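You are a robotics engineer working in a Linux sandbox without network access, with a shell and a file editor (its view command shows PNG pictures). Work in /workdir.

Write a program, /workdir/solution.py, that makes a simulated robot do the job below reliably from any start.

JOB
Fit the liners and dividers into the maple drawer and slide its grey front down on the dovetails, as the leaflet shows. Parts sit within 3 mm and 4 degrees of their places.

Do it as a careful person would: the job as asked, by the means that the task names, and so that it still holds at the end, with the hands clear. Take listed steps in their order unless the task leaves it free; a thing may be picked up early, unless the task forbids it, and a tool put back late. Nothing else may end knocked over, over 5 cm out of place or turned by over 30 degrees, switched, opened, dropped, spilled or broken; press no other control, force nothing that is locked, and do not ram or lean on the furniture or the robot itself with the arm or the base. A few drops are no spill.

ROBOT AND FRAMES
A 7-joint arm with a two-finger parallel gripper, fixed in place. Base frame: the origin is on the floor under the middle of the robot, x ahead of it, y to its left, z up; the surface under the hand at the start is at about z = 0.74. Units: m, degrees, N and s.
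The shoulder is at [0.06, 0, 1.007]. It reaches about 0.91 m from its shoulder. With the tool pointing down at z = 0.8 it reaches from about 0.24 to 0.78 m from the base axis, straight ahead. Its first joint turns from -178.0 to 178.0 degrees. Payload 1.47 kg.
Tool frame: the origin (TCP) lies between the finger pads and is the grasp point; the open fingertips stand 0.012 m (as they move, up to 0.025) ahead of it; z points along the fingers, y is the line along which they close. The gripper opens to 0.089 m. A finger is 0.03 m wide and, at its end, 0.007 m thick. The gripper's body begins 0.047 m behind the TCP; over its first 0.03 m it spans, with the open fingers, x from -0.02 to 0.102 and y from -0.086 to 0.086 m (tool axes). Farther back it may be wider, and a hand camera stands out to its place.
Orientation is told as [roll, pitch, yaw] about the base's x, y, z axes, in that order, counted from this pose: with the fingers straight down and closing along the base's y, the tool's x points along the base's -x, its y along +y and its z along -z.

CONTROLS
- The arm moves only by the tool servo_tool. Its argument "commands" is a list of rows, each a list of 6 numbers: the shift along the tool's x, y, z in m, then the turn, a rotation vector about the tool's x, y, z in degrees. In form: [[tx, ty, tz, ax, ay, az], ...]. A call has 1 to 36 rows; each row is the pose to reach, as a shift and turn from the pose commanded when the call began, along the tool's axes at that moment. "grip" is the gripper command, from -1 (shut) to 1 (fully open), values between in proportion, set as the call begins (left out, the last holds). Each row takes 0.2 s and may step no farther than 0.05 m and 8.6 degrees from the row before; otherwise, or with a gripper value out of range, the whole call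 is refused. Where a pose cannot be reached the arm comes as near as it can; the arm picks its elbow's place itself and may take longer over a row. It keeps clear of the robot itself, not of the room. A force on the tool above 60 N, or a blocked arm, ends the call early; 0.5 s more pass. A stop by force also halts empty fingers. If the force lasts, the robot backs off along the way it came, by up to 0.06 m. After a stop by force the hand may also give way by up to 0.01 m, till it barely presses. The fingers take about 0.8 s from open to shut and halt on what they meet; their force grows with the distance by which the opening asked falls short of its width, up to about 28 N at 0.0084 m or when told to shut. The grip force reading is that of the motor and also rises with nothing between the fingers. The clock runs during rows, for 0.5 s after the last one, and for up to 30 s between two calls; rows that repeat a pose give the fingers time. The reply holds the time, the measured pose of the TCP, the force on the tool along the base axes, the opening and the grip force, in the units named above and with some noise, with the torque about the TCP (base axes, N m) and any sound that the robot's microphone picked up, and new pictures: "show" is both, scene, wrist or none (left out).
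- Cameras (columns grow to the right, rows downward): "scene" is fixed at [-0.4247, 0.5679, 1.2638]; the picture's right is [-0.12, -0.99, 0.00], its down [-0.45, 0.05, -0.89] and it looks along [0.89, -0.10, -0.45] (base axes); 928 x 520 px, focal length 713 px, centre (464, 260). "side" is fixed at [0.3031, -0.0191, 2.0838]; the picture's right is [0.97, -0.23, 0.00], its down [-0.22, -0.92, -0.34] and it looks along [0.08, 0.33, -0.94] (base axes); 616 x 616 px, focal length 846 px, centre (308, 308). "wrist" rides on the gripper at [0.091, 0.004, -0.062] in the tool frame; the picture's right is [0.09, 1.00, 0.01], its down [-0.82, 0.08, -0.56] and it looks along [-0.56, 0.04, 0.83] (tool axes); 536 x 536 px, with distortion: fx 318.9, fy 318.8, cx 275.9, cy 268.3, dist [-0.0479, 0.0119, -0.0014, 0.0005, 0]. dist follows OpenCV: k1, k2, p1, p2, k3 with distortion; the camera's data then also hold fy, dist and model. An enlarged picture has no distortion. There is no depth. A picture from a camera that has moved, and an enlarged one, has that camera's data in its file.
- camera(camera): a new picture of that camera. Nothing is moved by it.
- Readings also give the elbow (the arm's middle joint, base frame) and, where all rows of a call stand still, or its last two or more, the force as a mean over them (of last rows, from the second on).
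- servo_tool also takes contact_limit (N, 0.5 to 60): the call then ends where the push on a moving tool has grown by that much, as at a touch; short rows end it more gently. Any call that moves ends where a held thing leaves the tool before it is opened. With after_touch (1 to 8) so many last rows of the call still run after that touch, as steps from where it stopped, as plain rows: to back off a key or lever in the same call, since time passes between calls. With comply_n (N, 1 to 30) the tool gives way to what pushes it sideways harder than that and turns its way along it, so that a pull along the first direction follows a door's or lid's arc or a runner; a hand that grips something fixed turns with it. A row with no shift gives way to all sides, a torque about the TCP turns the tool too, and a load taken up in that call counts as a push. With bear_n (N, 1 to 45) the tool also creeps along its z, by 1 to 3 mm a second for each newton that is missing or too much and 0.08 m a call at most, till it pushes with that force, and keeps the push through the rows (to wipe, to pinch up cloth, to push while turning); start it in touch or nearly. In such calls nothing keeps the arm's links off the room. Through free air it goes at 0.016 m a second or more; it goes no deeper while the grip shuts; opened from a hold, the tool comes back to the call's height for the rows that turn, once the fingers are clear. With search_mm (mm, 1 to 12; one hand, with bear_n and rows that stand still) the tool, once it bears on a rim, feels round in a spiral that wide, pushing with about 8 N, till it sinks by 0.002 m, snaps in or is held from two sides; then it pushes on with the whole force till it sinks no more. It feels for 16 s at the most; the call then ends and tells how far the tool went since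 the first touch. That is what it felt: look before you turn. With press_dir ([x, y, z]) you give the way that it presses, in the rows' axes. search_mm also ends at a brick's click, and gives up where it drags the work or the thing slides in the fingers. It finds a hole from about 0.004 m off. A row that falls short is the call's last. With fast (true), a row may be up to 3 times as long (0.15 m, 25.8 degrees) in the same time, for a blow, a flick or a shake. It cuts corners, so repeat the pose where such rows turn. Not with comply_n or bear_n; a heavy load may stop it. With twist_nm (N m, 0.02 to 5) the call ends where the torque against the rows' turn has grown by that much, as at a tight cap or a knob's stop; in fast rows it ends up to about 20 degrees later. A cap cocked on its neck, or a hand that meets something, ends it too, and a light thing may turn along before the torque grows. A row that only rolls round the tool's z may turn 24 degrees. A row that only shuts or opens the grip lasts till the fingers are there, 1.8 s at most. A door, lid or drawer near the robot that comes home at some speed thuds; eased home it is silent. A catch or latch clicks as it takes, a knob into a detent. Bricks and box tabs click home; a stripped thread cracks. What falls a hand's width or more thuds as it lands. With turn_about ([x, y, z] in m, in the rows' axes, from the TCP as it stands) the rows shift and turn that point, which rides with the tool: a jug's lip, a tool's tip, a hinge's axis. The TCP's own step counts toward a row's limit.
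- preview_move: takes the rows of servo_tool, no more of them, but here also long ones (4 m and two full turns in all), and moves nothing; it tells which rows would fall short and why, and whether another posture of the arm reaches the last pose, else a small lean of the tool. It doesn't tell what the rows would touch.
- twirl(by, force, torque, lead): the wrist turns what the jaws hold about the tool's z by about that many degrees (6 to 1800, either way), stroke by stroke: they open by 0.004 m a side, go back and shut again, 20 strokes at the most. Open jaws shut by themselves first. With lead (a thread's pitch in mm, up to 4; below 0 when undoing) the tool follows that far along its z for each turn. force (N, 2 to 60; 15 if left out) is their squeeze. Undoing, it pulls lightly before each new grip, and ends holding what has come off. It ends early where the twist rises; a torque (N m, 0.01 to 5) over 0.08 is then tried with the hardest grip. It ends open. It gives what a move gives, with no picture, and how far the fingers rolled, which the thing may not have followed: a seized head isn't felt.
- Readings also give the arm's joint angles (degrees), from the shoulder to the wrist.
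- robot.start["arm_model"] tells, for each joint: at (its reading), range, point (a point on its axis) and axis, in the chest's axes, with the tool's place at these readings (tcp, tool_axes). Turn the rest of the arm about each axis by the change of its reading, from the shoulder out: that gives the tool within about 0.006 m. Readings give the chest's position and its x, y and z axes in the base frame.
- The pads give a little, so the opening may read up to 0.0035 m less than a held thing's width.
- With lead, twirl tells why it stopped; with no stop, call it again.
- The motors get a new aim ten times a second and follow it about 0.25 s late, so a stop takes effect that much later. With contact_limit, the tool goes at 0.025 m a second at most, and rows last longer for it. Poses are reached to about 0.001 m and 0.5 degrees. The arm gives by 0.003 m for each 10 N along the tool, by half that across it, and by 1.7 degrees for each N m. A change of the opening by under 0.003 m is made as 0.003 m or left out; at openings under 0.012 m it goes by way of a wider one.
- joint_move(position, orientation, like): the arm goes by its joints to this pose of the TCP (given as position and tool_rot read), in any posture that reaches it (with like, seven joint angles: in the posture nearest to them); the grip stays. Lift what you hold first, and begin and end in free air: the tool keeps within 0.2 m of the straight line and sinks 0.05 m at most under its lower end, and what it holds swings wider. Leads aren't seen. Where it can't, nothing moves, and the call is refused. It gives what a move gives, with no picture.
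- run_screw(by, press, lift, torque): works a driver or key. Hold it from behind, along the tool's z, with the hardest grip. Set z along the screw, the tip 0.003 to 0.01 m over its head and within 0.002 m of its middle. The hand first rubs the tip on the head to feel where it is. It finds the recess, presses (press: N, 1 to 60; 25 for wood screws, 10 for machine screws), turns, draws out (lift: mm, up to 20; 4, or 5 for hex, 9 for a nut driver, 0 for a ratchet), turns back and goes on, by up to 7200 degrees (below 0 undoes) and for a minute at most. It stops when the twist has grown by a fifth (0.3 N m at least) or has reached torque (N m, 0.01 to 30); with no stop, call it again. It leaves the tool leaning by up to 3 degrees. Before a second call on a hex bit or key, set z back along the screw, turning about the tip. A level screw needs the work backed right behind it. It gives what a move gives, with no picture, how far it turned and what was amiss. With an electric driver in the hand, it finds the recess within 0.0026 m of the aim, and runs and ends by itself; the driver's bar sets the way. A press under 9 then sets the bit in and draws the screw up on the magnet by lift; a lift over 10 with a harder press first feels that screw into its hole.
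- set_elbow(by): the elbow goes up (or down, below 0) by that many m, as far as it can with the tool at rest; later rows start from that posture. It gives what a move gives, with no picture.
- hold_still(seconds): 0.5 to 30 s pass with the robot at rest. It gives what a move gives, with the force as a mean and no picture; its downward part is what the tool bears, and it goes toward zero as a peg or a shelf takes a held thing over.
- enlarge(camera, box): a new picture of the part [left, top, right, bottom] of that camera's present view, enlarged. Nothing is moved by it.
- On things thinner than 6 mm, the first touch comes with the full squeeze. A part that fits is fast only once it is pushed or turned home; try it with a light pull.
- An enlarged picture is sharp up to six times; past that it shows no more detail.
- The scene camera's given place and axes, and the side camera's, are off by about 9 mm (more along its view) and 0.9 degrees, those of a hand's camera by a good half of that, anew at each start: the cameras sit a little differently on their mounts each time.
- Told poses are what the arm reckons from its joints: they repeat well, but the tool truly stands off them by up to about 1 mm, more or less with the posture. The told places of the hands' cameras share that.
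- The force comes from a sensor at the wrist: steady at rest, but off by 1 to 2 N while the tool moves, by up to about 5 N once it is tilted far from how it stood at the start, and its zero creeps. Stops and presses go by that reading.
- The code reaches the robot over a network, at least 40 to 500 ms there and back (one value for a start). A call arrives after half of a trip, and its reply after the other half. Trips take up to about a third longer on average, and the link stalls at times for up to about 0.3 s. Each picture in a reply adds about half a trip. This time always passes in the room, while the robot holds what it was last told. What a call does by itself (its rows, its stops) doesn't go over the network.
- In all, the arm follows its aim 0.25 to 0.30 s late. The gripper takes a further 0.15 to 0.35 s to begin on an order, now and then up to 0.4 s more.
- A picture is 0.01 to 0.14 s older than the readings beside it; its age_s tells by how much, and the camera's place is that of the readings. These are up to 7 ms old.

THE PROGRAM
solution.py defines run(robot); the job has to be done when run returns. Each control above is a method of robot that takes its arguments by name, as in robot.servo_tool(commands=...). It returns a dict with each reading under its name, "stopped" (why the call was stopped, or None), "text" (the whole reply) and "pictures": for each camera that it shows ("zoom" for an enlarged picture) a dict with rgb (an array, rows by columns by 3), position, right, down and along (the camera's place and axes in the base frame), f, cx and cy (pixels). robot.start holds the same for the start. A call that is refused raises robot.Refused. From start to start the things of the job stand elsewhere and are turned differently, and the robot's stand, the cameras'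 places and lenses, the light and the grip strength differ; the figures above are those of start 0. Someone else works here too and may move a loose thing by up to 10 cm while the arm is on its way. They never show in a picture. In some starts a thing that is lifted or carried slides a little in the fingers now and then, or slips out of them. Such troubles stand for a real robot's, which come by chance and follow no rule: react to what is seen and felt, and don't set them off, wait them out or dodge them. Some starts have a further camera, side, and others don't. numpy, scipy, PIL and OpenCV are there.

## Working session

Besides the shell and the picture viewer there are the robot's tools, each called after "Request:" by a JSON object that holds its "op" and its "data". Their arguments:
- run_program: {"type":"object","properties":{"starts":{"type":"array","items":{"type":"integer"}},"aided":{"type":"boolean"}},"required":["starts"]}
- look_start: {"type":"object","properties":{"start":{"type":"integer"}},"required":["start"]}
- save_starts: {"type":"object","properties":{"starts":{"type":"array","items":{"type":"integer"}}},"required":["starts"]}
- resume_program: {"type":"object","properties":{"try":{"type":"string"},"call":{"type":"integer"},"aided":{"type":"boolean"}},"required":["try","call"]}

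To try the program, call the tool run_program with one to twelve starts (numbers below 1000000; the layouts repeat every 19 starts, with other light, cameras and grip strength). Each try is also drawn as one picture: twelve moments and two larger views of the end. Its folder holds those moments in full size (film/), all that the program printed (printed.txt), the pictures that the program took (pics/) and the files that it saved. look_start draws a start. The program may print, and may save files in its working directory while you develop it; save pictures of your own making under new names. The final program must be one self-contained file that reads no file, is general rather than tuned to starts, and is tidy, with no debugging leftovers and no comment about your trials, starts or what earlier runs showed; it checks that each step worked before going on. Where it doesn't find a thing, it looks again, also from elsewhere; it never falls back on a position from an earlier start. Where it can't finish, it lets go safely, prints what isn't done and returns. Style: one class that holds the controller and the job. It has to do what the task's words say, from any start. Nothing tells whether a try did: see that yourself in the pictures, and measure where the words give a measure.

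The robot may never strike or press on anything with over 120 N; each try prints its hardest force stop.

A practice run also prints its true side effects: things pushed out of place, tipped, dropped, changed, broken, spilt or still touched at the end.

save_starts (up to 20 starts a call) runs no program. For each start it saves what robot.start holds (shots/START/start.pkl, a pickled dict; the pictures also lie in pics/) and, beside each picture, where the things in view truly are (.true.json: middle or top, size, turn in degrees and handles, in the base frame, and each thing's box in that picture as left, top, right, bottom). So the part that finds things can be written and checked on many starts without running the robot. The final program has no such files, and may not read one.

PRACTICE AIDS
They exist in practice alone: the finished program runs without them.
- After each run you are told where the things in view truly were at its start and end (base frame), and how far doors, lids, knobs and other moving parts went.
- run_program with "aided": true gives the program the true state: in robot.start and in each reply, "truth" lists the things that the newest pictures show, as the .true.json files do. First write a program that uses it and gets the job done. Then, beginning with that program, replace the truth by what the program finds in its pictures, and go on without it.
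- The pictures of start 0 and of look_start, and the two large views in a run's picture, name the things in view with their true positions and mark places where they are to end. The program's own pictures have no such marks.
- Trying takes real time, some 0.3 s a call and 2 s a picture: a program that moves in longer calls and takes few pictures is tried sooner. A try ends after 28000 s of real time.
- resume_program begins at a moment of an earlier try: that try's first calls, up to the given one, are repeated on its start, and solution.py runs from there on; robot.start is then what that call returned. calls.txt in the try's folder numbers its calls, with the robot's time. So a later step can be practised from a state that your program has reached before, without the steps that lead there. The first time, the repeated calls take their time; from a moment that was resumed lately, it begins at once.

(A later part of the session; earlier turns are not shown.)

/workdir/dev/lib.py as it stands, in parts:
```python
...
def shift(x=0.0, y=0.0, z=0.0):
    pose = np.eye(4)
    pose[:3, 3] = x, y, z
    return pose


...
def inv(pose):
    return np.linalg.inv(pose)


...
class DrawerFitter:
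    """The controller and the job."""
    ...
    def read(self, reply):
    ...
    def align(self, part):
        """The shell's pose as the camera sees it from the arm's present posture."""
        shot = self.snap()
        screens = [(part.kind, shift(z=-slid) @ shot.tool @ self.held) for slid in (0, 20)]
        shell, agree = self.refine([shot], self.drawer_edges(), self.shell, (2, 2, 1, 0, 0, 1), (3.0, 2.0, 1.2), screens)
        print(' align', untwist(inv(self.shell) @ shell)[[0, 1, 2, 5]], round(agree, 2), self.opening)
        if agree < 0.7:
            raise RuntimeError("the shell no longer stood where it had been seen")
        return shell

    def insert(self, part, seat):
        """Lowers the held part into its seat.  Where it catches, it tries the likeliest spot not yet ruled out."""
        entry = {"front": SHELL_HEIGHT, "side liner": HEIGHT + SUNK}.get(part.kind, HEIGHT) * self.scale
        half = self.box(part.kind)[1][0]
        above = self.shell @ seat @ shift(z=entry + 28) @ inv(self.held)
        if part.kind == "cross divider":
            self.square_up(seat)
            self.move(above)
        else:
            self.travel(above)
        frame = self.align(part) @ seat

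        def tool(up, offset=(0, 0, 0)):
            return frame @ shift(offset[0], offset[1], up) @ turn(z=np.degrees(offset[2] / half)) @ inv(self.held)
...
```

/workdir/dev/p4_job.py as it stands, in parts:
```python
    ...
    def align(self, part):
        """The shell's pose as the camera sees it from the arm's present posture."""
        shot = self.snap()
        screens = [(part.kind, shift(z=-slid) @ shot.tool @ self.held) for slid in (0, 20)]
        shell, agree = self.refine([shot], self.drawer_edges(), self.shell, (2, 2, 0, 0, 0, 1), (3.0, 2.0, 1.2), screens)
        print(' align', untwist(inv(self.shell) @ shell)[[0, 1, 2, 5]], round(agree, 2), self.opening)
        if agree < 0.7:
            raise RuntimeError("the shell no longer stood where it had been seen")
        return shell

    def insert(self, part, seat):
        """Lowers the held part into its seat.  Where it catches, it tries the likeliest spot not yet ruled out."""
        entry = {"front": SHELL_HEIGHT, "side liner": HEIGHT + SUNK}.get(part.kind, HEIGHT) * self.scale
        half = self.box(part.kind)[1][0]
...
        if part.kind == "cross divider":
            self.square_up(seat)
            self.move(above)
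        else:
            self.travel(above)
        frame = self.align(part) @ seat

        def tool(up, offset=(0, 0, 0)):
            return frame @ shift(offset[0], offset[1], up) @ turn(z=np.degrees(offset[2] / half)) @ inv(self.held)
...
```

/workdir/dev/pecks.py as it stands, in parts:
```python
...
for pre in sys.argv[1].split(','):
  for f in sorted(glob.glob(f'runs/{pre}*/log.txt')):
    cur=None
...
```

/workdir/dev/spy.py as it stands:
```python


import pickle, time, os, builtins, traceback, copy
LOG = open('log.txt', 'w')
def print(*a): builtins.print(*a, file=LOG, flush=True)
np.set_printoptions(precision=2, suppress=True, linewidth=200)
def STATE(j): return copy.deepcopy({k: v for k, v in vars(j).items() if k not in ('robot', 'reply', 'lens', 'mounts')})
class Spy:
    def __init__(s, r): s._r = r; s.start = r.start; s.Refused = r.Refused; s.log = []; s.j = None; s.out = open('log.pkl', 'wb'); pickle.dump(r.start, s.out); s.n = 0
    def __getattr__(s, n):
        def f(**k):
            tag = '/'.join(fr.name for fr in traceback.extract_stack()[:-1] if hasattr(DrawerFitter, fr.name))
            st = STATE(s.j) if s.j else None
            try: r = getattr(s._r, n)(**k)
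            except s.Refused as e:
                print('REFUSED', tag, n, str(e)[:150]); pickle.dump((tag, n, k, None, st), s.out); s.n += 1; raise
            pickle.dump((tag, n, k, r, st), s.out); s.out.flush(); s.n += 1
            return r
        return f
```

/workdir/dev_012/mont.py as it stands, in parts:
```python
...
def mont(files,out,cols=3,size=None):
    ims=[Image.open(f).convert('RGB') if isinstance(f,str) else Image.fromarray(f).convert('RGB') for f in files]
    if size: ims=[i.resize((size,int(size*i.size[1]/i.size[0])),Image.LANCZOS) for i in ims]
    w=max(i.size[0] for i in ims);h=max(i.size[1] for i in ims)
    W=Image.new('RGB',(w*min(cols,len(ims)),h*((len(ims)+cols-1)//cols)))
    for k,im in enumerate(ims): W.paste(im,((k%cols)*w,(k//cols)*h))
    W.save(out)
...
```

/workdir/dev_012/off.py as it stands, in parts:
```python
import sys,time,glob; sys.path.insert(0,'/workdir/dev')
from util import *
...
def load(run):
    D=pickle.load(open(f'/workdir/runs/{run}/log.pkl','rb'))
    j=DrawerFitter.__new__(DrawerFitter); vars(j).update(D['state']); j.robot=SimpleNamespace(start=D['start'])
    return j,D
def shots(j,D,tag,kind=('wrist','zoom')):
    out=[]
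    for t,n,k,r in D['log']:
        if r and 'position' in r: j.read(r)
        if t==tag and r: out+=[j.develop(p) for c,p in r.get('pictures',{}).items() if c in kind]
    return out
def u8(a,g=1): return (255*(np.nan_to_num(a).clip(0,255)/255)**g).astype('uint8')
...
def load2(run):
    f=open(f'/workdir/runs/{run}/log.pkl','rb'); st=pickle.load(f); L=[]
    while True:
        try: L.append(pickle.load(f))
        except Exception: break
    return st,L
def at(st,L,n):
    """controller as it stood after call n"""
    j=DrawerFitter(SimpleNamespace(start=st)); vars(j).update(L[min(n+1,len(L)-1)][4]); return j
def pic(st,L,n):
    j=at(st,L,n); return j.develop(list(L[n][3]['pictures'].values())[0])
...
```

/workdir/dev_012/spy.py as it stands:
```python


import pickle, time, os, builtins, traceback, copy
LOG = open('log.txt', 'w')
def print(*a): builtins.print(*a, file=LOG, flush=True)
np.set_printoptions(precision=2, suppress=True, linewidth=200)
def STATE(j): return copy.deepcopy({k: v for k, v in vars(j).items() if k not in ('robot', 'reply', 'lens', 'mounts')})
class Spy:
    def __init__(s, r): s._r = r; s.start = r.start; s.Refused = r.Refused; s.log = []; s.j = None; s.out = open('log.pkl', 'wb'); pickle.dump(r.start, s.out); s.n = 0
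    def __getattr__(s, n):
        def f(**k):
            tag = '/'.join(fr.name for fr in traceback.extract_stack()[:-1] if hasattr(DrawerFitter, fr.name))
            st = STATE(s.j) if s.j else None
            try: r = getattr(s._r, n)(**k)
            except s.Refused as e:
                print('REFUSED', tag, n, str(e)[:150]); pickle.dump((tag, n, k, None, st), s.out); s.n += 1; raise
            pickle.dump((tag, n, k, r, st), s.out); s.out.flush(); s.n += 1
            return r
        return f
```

View /tmp/a.png

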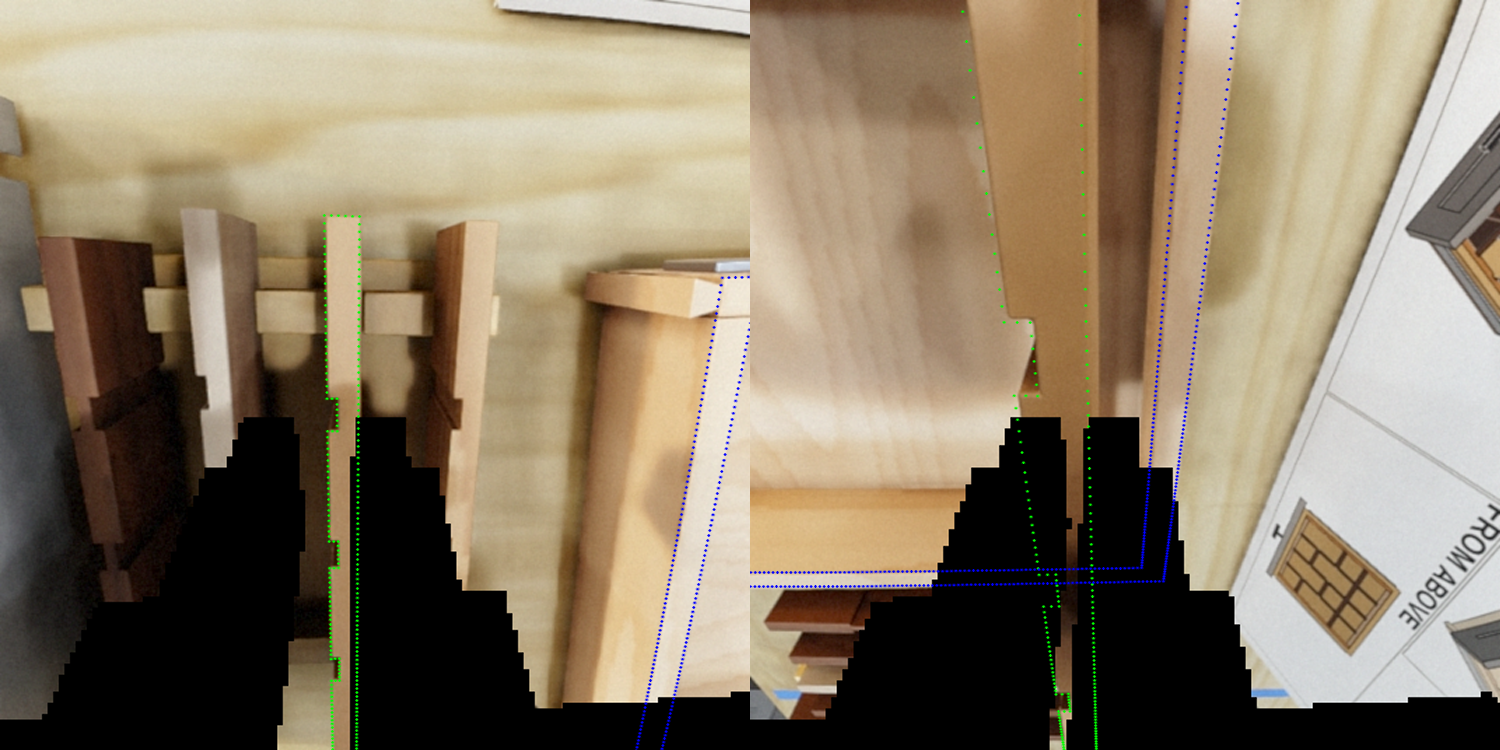

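```bash
cd /workdir; python3 - <<'E'
p='dev/p4_job.py'; s=open(p).read()
s=s.replace("self.shell, (2, 2, 1, 0, 0, 1), (3.0, 2.0, 1.2), screens)","self.shell, (2, 2, 0, 0, 0, 1), (3.0, 2.0, 1.2), screens)")
s=s.replace('''        above = self.shell @ seat @ shift(z=entry + 28) @ inv(self.held)
''','''        aside = {"front": 0, "short divider": 0, "cross divider": 10}.get(part.kind, 32) * np.sign(self.held[0, 0])
        above = self.shell @ seat @ shift(aside, 0, entry + 28) @ inv(self.held)
''')
open(p,'w').write(s)
E
cat > dev/falls.py <<'E'
import sys,re,ast,os; sys.path.insert(0,'/workdir/dev')
from off import *
os.makedirs('/workdir/falls',exist_ok=True)
for f in sorted(glob.glob('/workdir/runs/'+sys.argv[1]+'*/log.txt')):
    R=[l for l in open(f) if l.startswith('RECORD')]
    if not R: continue
    run=f.split('/')[-2]; st,L=load2(run); gone=[]
    for k,l in enumerate(R):
        i,n0,n1,n2=map(int,l.split()[1:5]); T=ast.literal_eval(l[l.index('{'):])
        def get(a,b):
            out=[]
            for n in range(a,b):
                if L[n][3] and L[n][3].get('pictures'):
                    s=pic(st,L,n); s.image=s.image.astype(np.float16); out.append(s)
            return out
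        j=at(st,L,n0); s0=dict(st); s0['pictures']={'wrist':st['pictures']['wrist']}
        pickle.dump(dict(start=s0,state=L[n0+1][4],i=i,truth=T,far=get(n0,n1),near=get(n1,n2),gone=list(gone)),open(f'/workdir/falls/{run[:3]}_{run[9:]}_{k}.pkl','wb'))
        gone.append(i)
    del L
E
python3 dev/falls.py '01[34]'; cat >> dev/off.py <<'E'
def fall(name):
    D=pickle.load(open(f'/workdir/falls/{name}.pkl','rb')); j=DrawerFitter(SimpleNamespace(start=D['start'])); vars(j).update(D['state'])
    for s in D['far']+D['near']: s.image=s.image.astype(np.float32)
    for k,p in enumerate(j.parts):
        if not hasattr(p,'home'): p.home=p.pose
        p.astray = k==D['i'] or k in D['gone']
    return j,j.parts[D['i']],D
FALLS=sorted(f.split('/')[-1][:-4] for f in glob.glob('/workdir/falls/*.pkl'))
E
python3 - <<'E'
import sys; sys.path.insert(0,'dev')
from off import *
ims=[]
for n in FALLS:
    j,p,D=fall(n); im=cv2.resize(u8(D['near'][1].image,0.75),(300,300),interpolation=cv2.INTER_AREA); cv2.putText(im,n,(4,14),0,0.5,(0,255,255),1); ims.append(im)
mont(ims,'/tmp/a.png',6); print(len(ims))
E
```

```text
27
```

View /tmp/a.png

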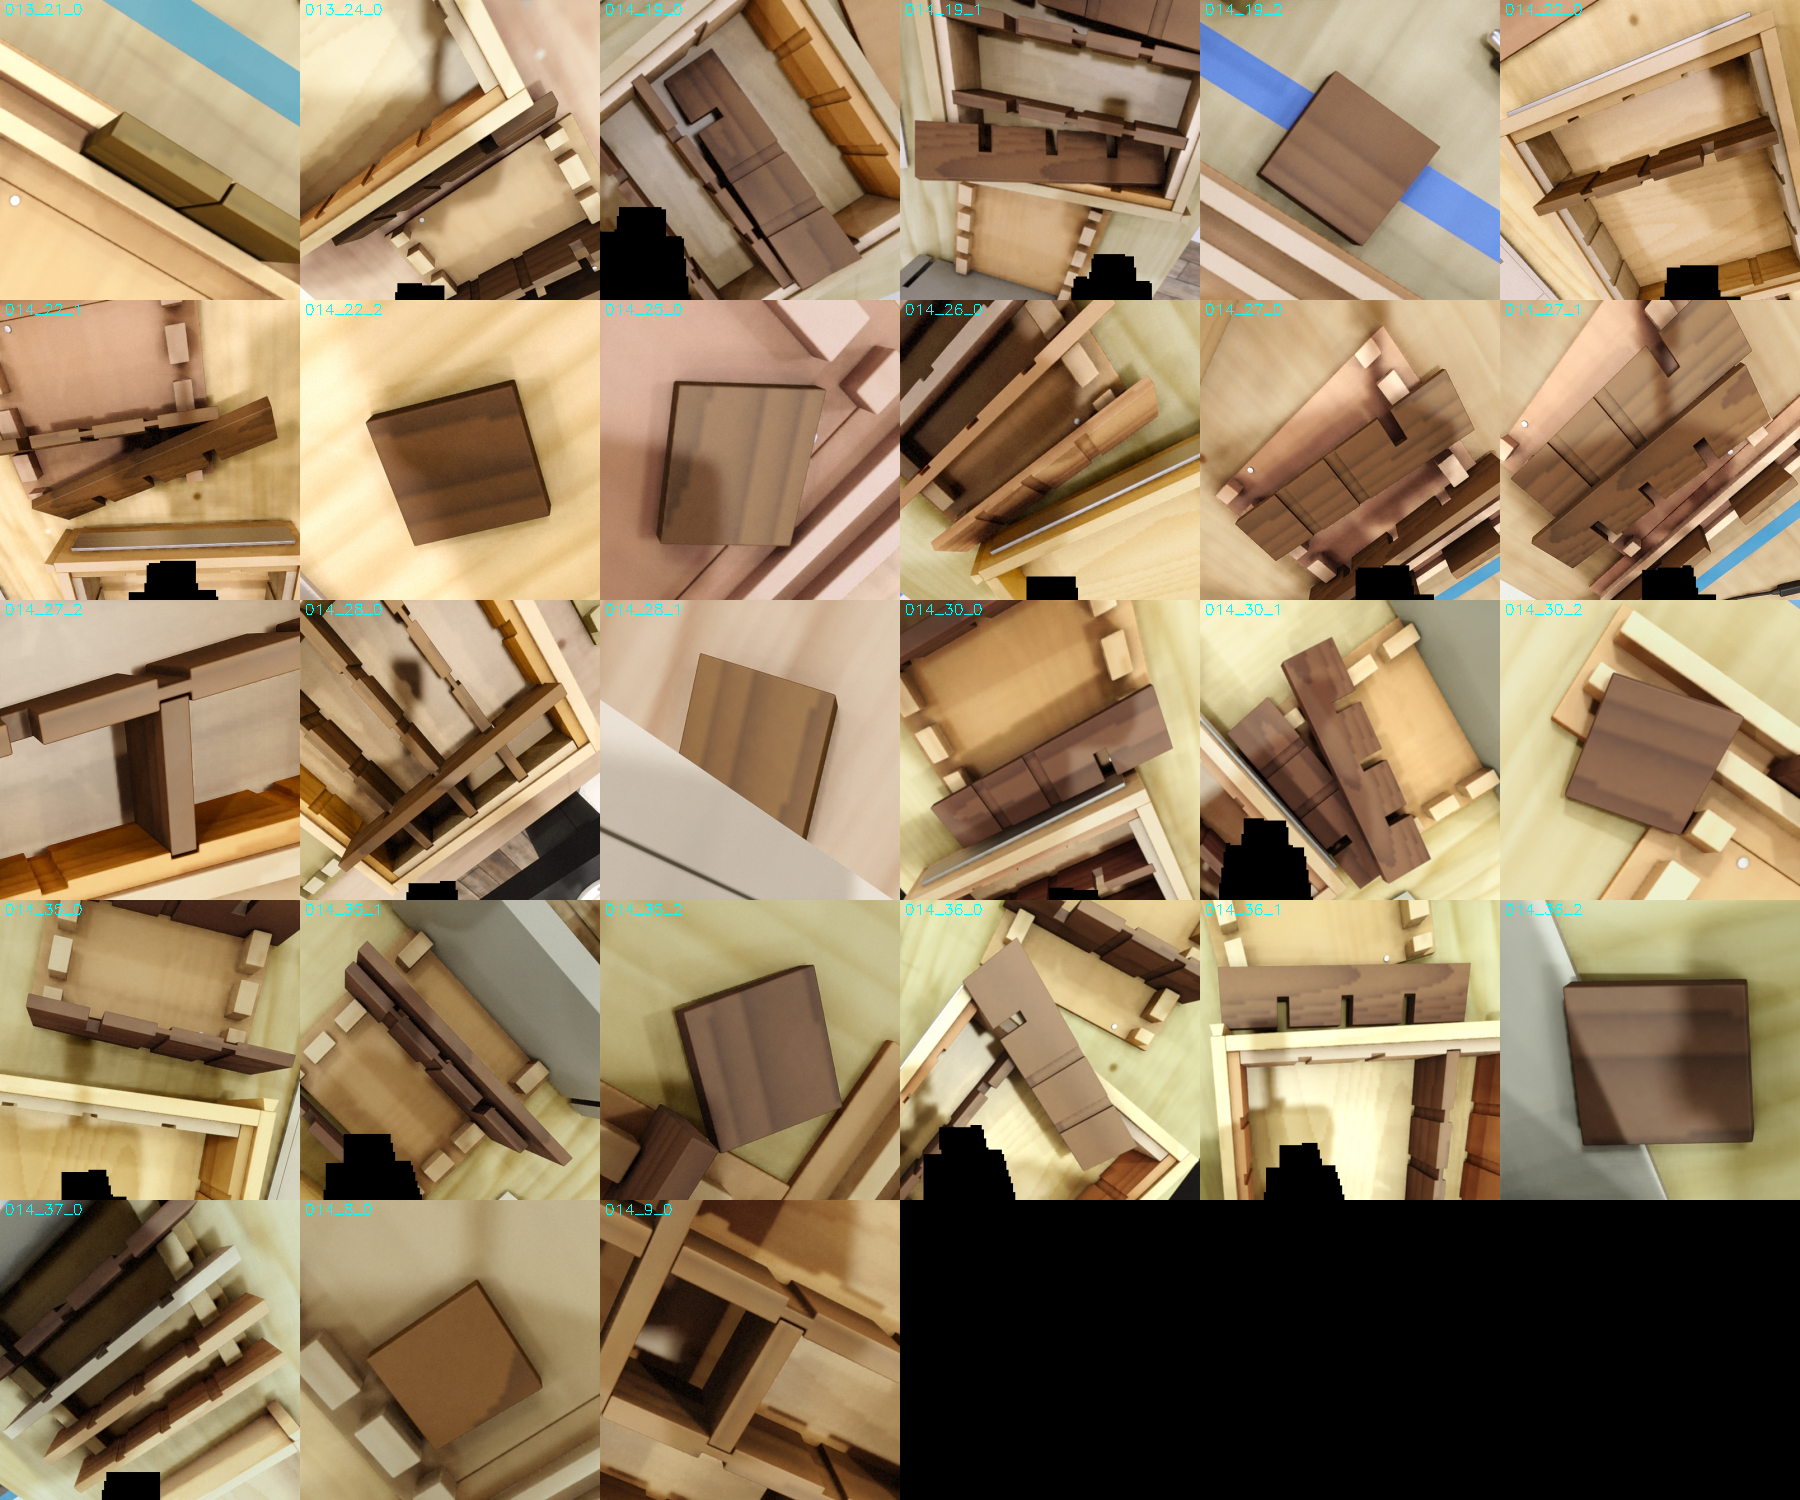

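```bash
cd /workdir; ls; ls dev; wc -l dev/*.py; cat dev/build.sh
```

```text
dev
dev_012
falls
pics
runs
shots
solution.py
start0
base.py
build.sh
cal0.py
falls.py
inhand.py
lib.py
meas.py
mont.py
moved.py
off.py
p0_head.py
p1_motion.py
p2_vision.py
p3_survey.py
p4_job.py
pecks.py
slips.py
spy.py
t2.py
t3.py
t_survey.py
tail_a.py
tail_b.py
tail_collect.py
tail_drop.py
util.py
x5.npy
    65 dev/base.py
    82 dev/cal0.py
    19 dev/falls.py
    11 dev/inhand.py
   985 dev/lib.py
    30 dev/meas.py
    11 dev/mont.py
    13 dev/moved.py
    51 dev/off.py
   182 dev/p0_head.py
   124 dev/p1_motion.py
   214 dev/p2_vision.py
   175 dev/p3_survey.py
   291 dev/p4_job.py
    22 dev/pecks.py
    18 dev/slips.py
    19 dev/spy.py
    17 dev/t2.py
    24 dev/t3.py
    19 dev/t_survey.py
    30 dev/tail_a.py
    40 dev/tail_b.py
    31 dev/tail_collect.py
    60 dev/tail_drop.py
     8 dev/util.py
  2541 total
#!/bin/bash
cd /workdir; cat dev/p[0-9]_*.py dev/spy.py dev/$1 > ${2:-solution.py}; cat dev/p[0-9]_*.py > dev/lib.py
```

```bash
cd /workdir/dev; cat p0_head.py p1_motion.py
```

```text
"""Fits the liners and dividers into the drawer shell and slides its front on.

Lengths are in mm and angles in degrees.  A pose is a 4 x 4 matrix.  A part's frame lies in the
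middle of its top edge, x along it and z up.  The shell's frame lies in the middle of its rim,
with y toward its back.  All of the kit shares one scale, which is measured.
"""
from itertools import product
from types import SimpleNamespace

import cv2
import numpy as np
from scipy.ndimage import gaussian_filter1d
from scipy.optimize import least_squares, linear_sum_assignment
from scipy.spatial.transform import Rotation
from scipy.special import expit

# The kit at scale 1.
SHELL_X, SHELL_Y, SHELL_HEIGHT, WALL = 129.85, 119.25, 61.5, 11.2
DOVETAIL, RACK = 8.7, 6.0
INNER_X, INNER_Y = SHELL_X - WALL, SHELL_Y - WALL
THICK, HEIGHT, SUNK = 9.5, 48.0, 3.5
GROOVE, GROOVE_DEPTH, ROW, LANE = 10.5, 3.0, 50.1, 56.85
SIZES = {
    "side liner": (214.6, THICK, HEIGHT),
    "end liner": (216.2, THICK, HEIGHT),
    "long divider": (200.6, THICK, HEIGHT),
    "cross divider": (221.6, THICK, HEIGHT),
    "short divider": (52.0, THICK, HEIGHT),
    "front": (293.0, 18.0, 101.3),
}
HANDLE = (25.0, -30.5, -50.6)
BOARDS = 2 * ["side liner"] + 2 * ["end liner"] + 3 * ["long divider"] + ["cross divider"]

# The leaflet's steps: the kind of part, and its x, y and heading in the shell.
STEPS = (
    ("side liner", THICK / 2 - INNER_X, 0, -90), ("side liner", INNER_X - THICK / 2, 0, 90),
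    ("end liner", 0, THICK / 2 - INNER_Y, 0), ("end liner", 0, INNER_Y - THICK / 2, 180),
    ("long divider", -LANE, 0, 90), ("long divider", 0, 0, 90), ("long divider", LANE, 0, 90),
    ("cross divider", 0, ROW, 0),
    ("short divider", -1.5 * LANE, 0, 0), ("short divider", -0.5 * LANE, -ROW, 0),
    ("short divider", 0.5 * LANE, 0, 0), ("short divider", 1.5 * LANE, -ROW, 0),
    ("front", 0, -SHELL_Y - 9.6, 0),
)

# The hand.
TOOL_DOWN = np.diag([-1.0, 1.0, -1.0, 1.0])
FINGERTIP, FULL_OPENING = 25.0, 88.7
# Half width, thickness, top and bottom of the boxes that enclose a finger.
FINGER_BOXES = ((16, 7, -17, 25), (9, 14, -17, 17), (15, 19, -50, -15), (9, 55, -50, -28))


def shift(x=0.0, y=0.0, z=0.0):
    pose = np.eye(4)
    pose[:3, 3] = x, y, z
    return pose


def turn(x=0.0, y=0.0, z=0.0):
    pose = np.eye(4)
    pose[:3, :3] = cv2.Rodrigues(np.radians([x, y, z], dtype=float))[0]
    return pose


def twist(six):
    """The pose of a shift and a rotation vector."""
    return shift(*six[:3]) @ turn(*six[3:6])


def untwist(pose):
    return np.r_[pose[:3, 3], Rotation.from_matrix(pose[:3, :3]).as_rotvec(degrees=True)]


def inv(pose):
    return np.linalg.inv(pose)


def apply(pose, points):
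    return np.asarray(points, float) @ pose[:3, :3].T + pose[:3, 3]


def heading(vector):
    return np.degrees(np.arctan2(vector[1], vector[0]))


def wrap(angle):
    return (angle + 180.0) % 360.0 - 180.0


def level(pose):
    """The same place and heading, without any lean."""
    return shift(*pose[:3, 3]) @ turn(z=heading(pose[:3, 0]))


def grip(opening):
    """The gripper command for an opening."""
    return float(2 * opening / FULL_OPENING - 1)


def sides(corners, z=0.0):
    """The edges of a polygon, as pairs of points.  Wood lies to the left of an edge."""
    points = np.c_[np.array(corners, float), np.full(len(corners), z)]
    return np.stack([points, np.roll(points, -1, axis=0)], axis=1)


def rectangle(x, y):
    return [(-x, -y), (x, -y), (x, y), (-x, y)]


def lattice(x, y):
    """Points spread over a rectangle."""
    return np.array([(u * x, v * y, 0.0) for u in np.linspace(-1, 1, 7) for v in np.linspace(-1, 1, 7)])


def rim_edges():
    return np.concatenate([sides(rectangle(SHELL_X, SHELL_Y)),
                           sides(rectangle(INNER_X, INNER_Y)[::-1])])


def dovetail_edges():
    """The broad ends of the two dovetails."""
    y = -SHELL_Y - DOVETAIL
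    return np.array([[(x - 5, y, 0), (x + 5, y, 0)] for x in (WALL / 2 - SHELL_X, SHELL_X - WALL / 2)])


def outline(kind):
    """The edges of a part's top.  A liner's grooves face +y; a long divider's notch is at +x."""
    x, y = SIZES[kind][0] / 2, SIZES[kind][1] / 2

    def grooves(places, face):
        floor = face - np.sign(face) * GROOVE_DEPTH
        return [(at + side * GROOVE / 2, depth) for at in places
                for side, depth in ((-1, face), (-1, floor), (1, floor), (1, face))]

    if kind == "long divider":
        near, far = ROW - GROOVE / 2, ROW + GROOVE / 2
        body = ([(-x, -y)] + grooves((-ROW, 0), -y) + [(near, -y), (near, y)]
                + grooves((-ROW, 0), y)[::-1] + [(-x, y)])
        return np.concatenate([sides(body), sides([(far, -y), (x, -y), (x, y), (far, y)])])
    places = {"side liner": (-ROW, 0, ROW), "end liner": (-LANE, 0, LANE)}.get(kind, ())
    return sides([(-x, -y), (x, -y), (x, y)] + grooves(places, y)[::-1] + [(-x, y)])


def inner_lines(edges):
    """Lines on the plain wood beside the long edges."""
    along = edges[:, 1] - edges[:, 0]
    length = np.linalg.norm(along, axis=1, keepdims=True)
    inward, trim = np.cross([0, 0, THICK / 2], along / length), 3 * along / length
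    return np.stack([edges[:, 0] + inward + trim, edges[:, 1] + inward - trim], axis=1)[length[:, 0] > 20]


def chop(edges, longest, margin):
    """Edges cut into short pieces that stay clear of the corners."""
    pieces = []
    for a, b in edges:
        length = np.linalg.norm(b - a)
        trim = min(margin / length, 0.25)
        stops = np.linspace(trim, 1 - trim, int(np.ceil(length / longest)) + 1)
        points = a + stops[:, None] * (b - a)
        pieces.append(np.stack([points[:-1], points[1:]], axis=1))
    return np.concatenate(pieces)


def pixels(shot, points):
    """Where points in the camera's frame lie in its picture."""
    depth = np.maximum(points[..., 2], 1e-3)
    x, y = np.clip(points[..., 0] / depth, -2, 2), np.clip(points[..., 1] / depth, -2, 2)
    k1, k2, p1, p2, k3 = shot.dist
    r2 = np.minimum(x * x + y * y, 3.0)
    gain = 1 + r2 * (k1 + r2 * (k2 + r2 * k3))
    u = x * gain + 2 * p1 * x * y + p2 * (r2 + 2 * x * x)
    v = y * gain + p1 * (r2 + 2 * y * y) + 2 * p2 * x * y
    return np.stack([u, v], axis=-1) * shot.focal + shot.centre


def ray_hits(origin, rays, low, high, longest=np.inf):
    """Which rays pass through a box that lies along the axes."""
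    rays = np.where(np.abs(rays) < 1e-9, 1e-9, rays)
    a, b = (np.asarray(low) - origin) / rays, (np.asarray(high) - origin) / rays
    enter, leave = np.minimum(a, b).max(axis=-1), np.maximum(a, b).min(axis=-1)
    return (enter < leave) & (leave > 0) & (enter < longest)


class DrawerFitter:
    """The controller and the job."""

    def __init__(self, robot):
        self.robot = robot
        self.arm = {key: np.array(value) for key, value in robot.start["arm_model"].items()}
        self.chest = np.eye(4)
        self.chest[:3, :3] = np.transpose(robot.start["chest axes"])
        self.chest[:3, 3] = 1000 * np.array(robot.start["chest position"])
        self.read(robot.start)
        self.aim = self.tool
        self.lens = self.describe(robot.start["pictures"]["wrist"])
        self.mounts = [inv(self.tool) @ self.lens.told]
        self.mount = self.mounts[0]
        self.correction = np.eye(4)
        self.calibrated = False
        self.scale = 1.0
        self.shell = None
        self.held = None
        self.parts = []

    # Moving

    def read(self, reply):
        self.reply = reply
        self.tool = shift(*(1000 * np.array(reply["position"])))
        self.tool[:3, :3] = Rotation.from_euler("xyz", reply["tool_rot"], degrees=True).as_matrix()
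        self.tool = self.tool @ TOOL_DOWN
        self.joints = np.array(reply["joint angles"])
        self.opening = 1000 * reply["opening"]
        self.wrench = np.r_[reply.get("mean force", reply["contact_force"]), reply["ft_torque"]]

    def forward(self, joints):
        """The tool's pose at these joint angles, and how it changes with each of them."""
        pose, points, axes = self.chest, [], []
        for point, axis, angle in zip(1000 * self.arm["point"], self.arm["axis"],
                                      joints - self.arm["at"]):
            points.append(apply(pose, point))
            axes.append(pose[:3, :3] @ axis)
            pose = pose @ shift(*point) @ turn(*(axis * angle)) @ shift(*-point)
        tool = shift(*(1000 * self.arm["tcp"]))
        tool[:3, :3] = self.arm["tool_axes"].T
        pose = pose @ tool
        return pose, np.c_[np.radians(np.cross(axes, pose[:3, 3] - points)), axes].T

    def posture(self, pose):
        """Elbow-up joint angles for a pose, and how awkward they are (over 100: unusable)."""
        bearing = heading(apply(pose, [0, 0, -250]) - apply(self.chest, 1000 * self.arm["point"][0]))
        roll = wrap(bearing - heading(pose[:3, 1]) - 90)
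        low, high = self.arm["range"][:, 0] + 3, self.arm["range"][:, 1] - 3
        joints, free = np.array([bearing, 10, 0, 100, 0, 70, roll]), [0, 1, 3, 4, 5, 6]
        for _ in range(25):
            reached, jacobian = self.forward(joints)
            miss = np.r_[pose[:3, 3] - reached[:3, 3], untwist(pose @ inv(reached))[3:]]
            if np.abs(miss).max() < 0.05:
                break
            step = np.linalg.lstsq(jacobian[:, free], miss, rcond=1e-3)[0]
            joints[free] += step * min(1.0, 25 / np.abs(step).max())
        joints[6] = wrap(joints[6])
        beyond = np.abs(joints - np.clip(joints, low, high)).max()
        folded, stretched = max(0, joints[3] - 140), max(0, 45 - joints[3])
        awkward = (folded / 2.5) ** 2 + (stretched / 3) ** 2 + (abs(joints[6]) / 90) ** 4
        return joints, awkward + 200 * (beyond > 0) + 200 * (np.abs(miss).max() > 0.5)

    def rows(self, poses, rest=1, **options):
        """Servos through poses, and notes the commanded pose."""
        commands = [untwist(inv(self.aim) @ pose) * [0.001, 0.001, 0.001, 1, 1, 1] for pose in poses]
        commands = [row.tolist() for row in commands + commands[-1:] * rest]
        self.read(self.robot.servo_tool(commands=commands, **options))
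        arrived = not self.reply["stopped"] and "out of reach" not in self.reply["text"]
        if arrived:
            self.aim = poses[-1]
        elif "row's line" in (self.reply["stopped"] or ""):
            line = [a @ twist(untwist(inv(a) @ b) * k / 20)
                    for a, b in zip([self.aim] + poses, poses) for k in range(21)]
            self.aim = min(line, key=lambda pose: np.linalg.norm((pose - self.tool)[:3, 3]))
        else:
            self.aim = self.tool
        self.check_hold()
        return arrived

    def check_hold(self):
        if self.held is not None and self.opening < THICK / 2:
            self.held = None
            raise RuntimeError("it slipped out of the fingers")

    def move(self, *poses, step=30.0, **options):
        """Goes in straight lines through poses, by at most step in a row."""
        path = [self.aim]
        for pose in poses:
            begin = path[-1]
            six = untwist(inv(begin) @ pose)
            count = int(max(np.linalg.norm(six[:3]) / step, np.linalg.norm(six[3:]) / 7) + 0.999)
            path += [begin @ twist(six * k / count) for k in range(1, count + 1)]
        return all(self.rows(path[k:k + 30], **options) for k in range(1, len(path), 30))

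    def swing(self, pose):
        """Goes through free air by the joints, into the elbow-up posture."""
        angles = Rotation.from_matrix((pose @ TOOL_DOWN)[:3, :3]).as_euler("xyz", degrees=True)
        try:
            self.read(self.robot.joint_move(position=(pose[:3, 3] / 1000).tolist(),
                                            orientation=angles.tolist(),
                                            like=self.posture(pose)[0].tolist()))
        except self.robot.Refused:
            return False
        self.aim = self.tool if self.reply["stopped"] else pose
        self.check_hold()
        return not self.reply["stopped"]

        self.rows([self.aim], grip=grip(opening))

    def easiest(self, poses):
        """Of several tool poses, the one that the arm takes most easily from where it is."""
        def effort(pose):
            joints, awkward = self.posture(pose)
            return awkward + np.abs(joints - self.joints).max() / 60
        return min(poses, key=effort)

    def viewpoint(self, place, bearing, lean=0.0):
        """The tool pose with the camera at a place, standing out toward a bearing."""
        pose = turn(z=bearing + 180) @ TOOL_DOWN @ turn(y=lean)
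        return shift(*(place - apply(pose, self.mount[:3, 3]))) @ pose
```

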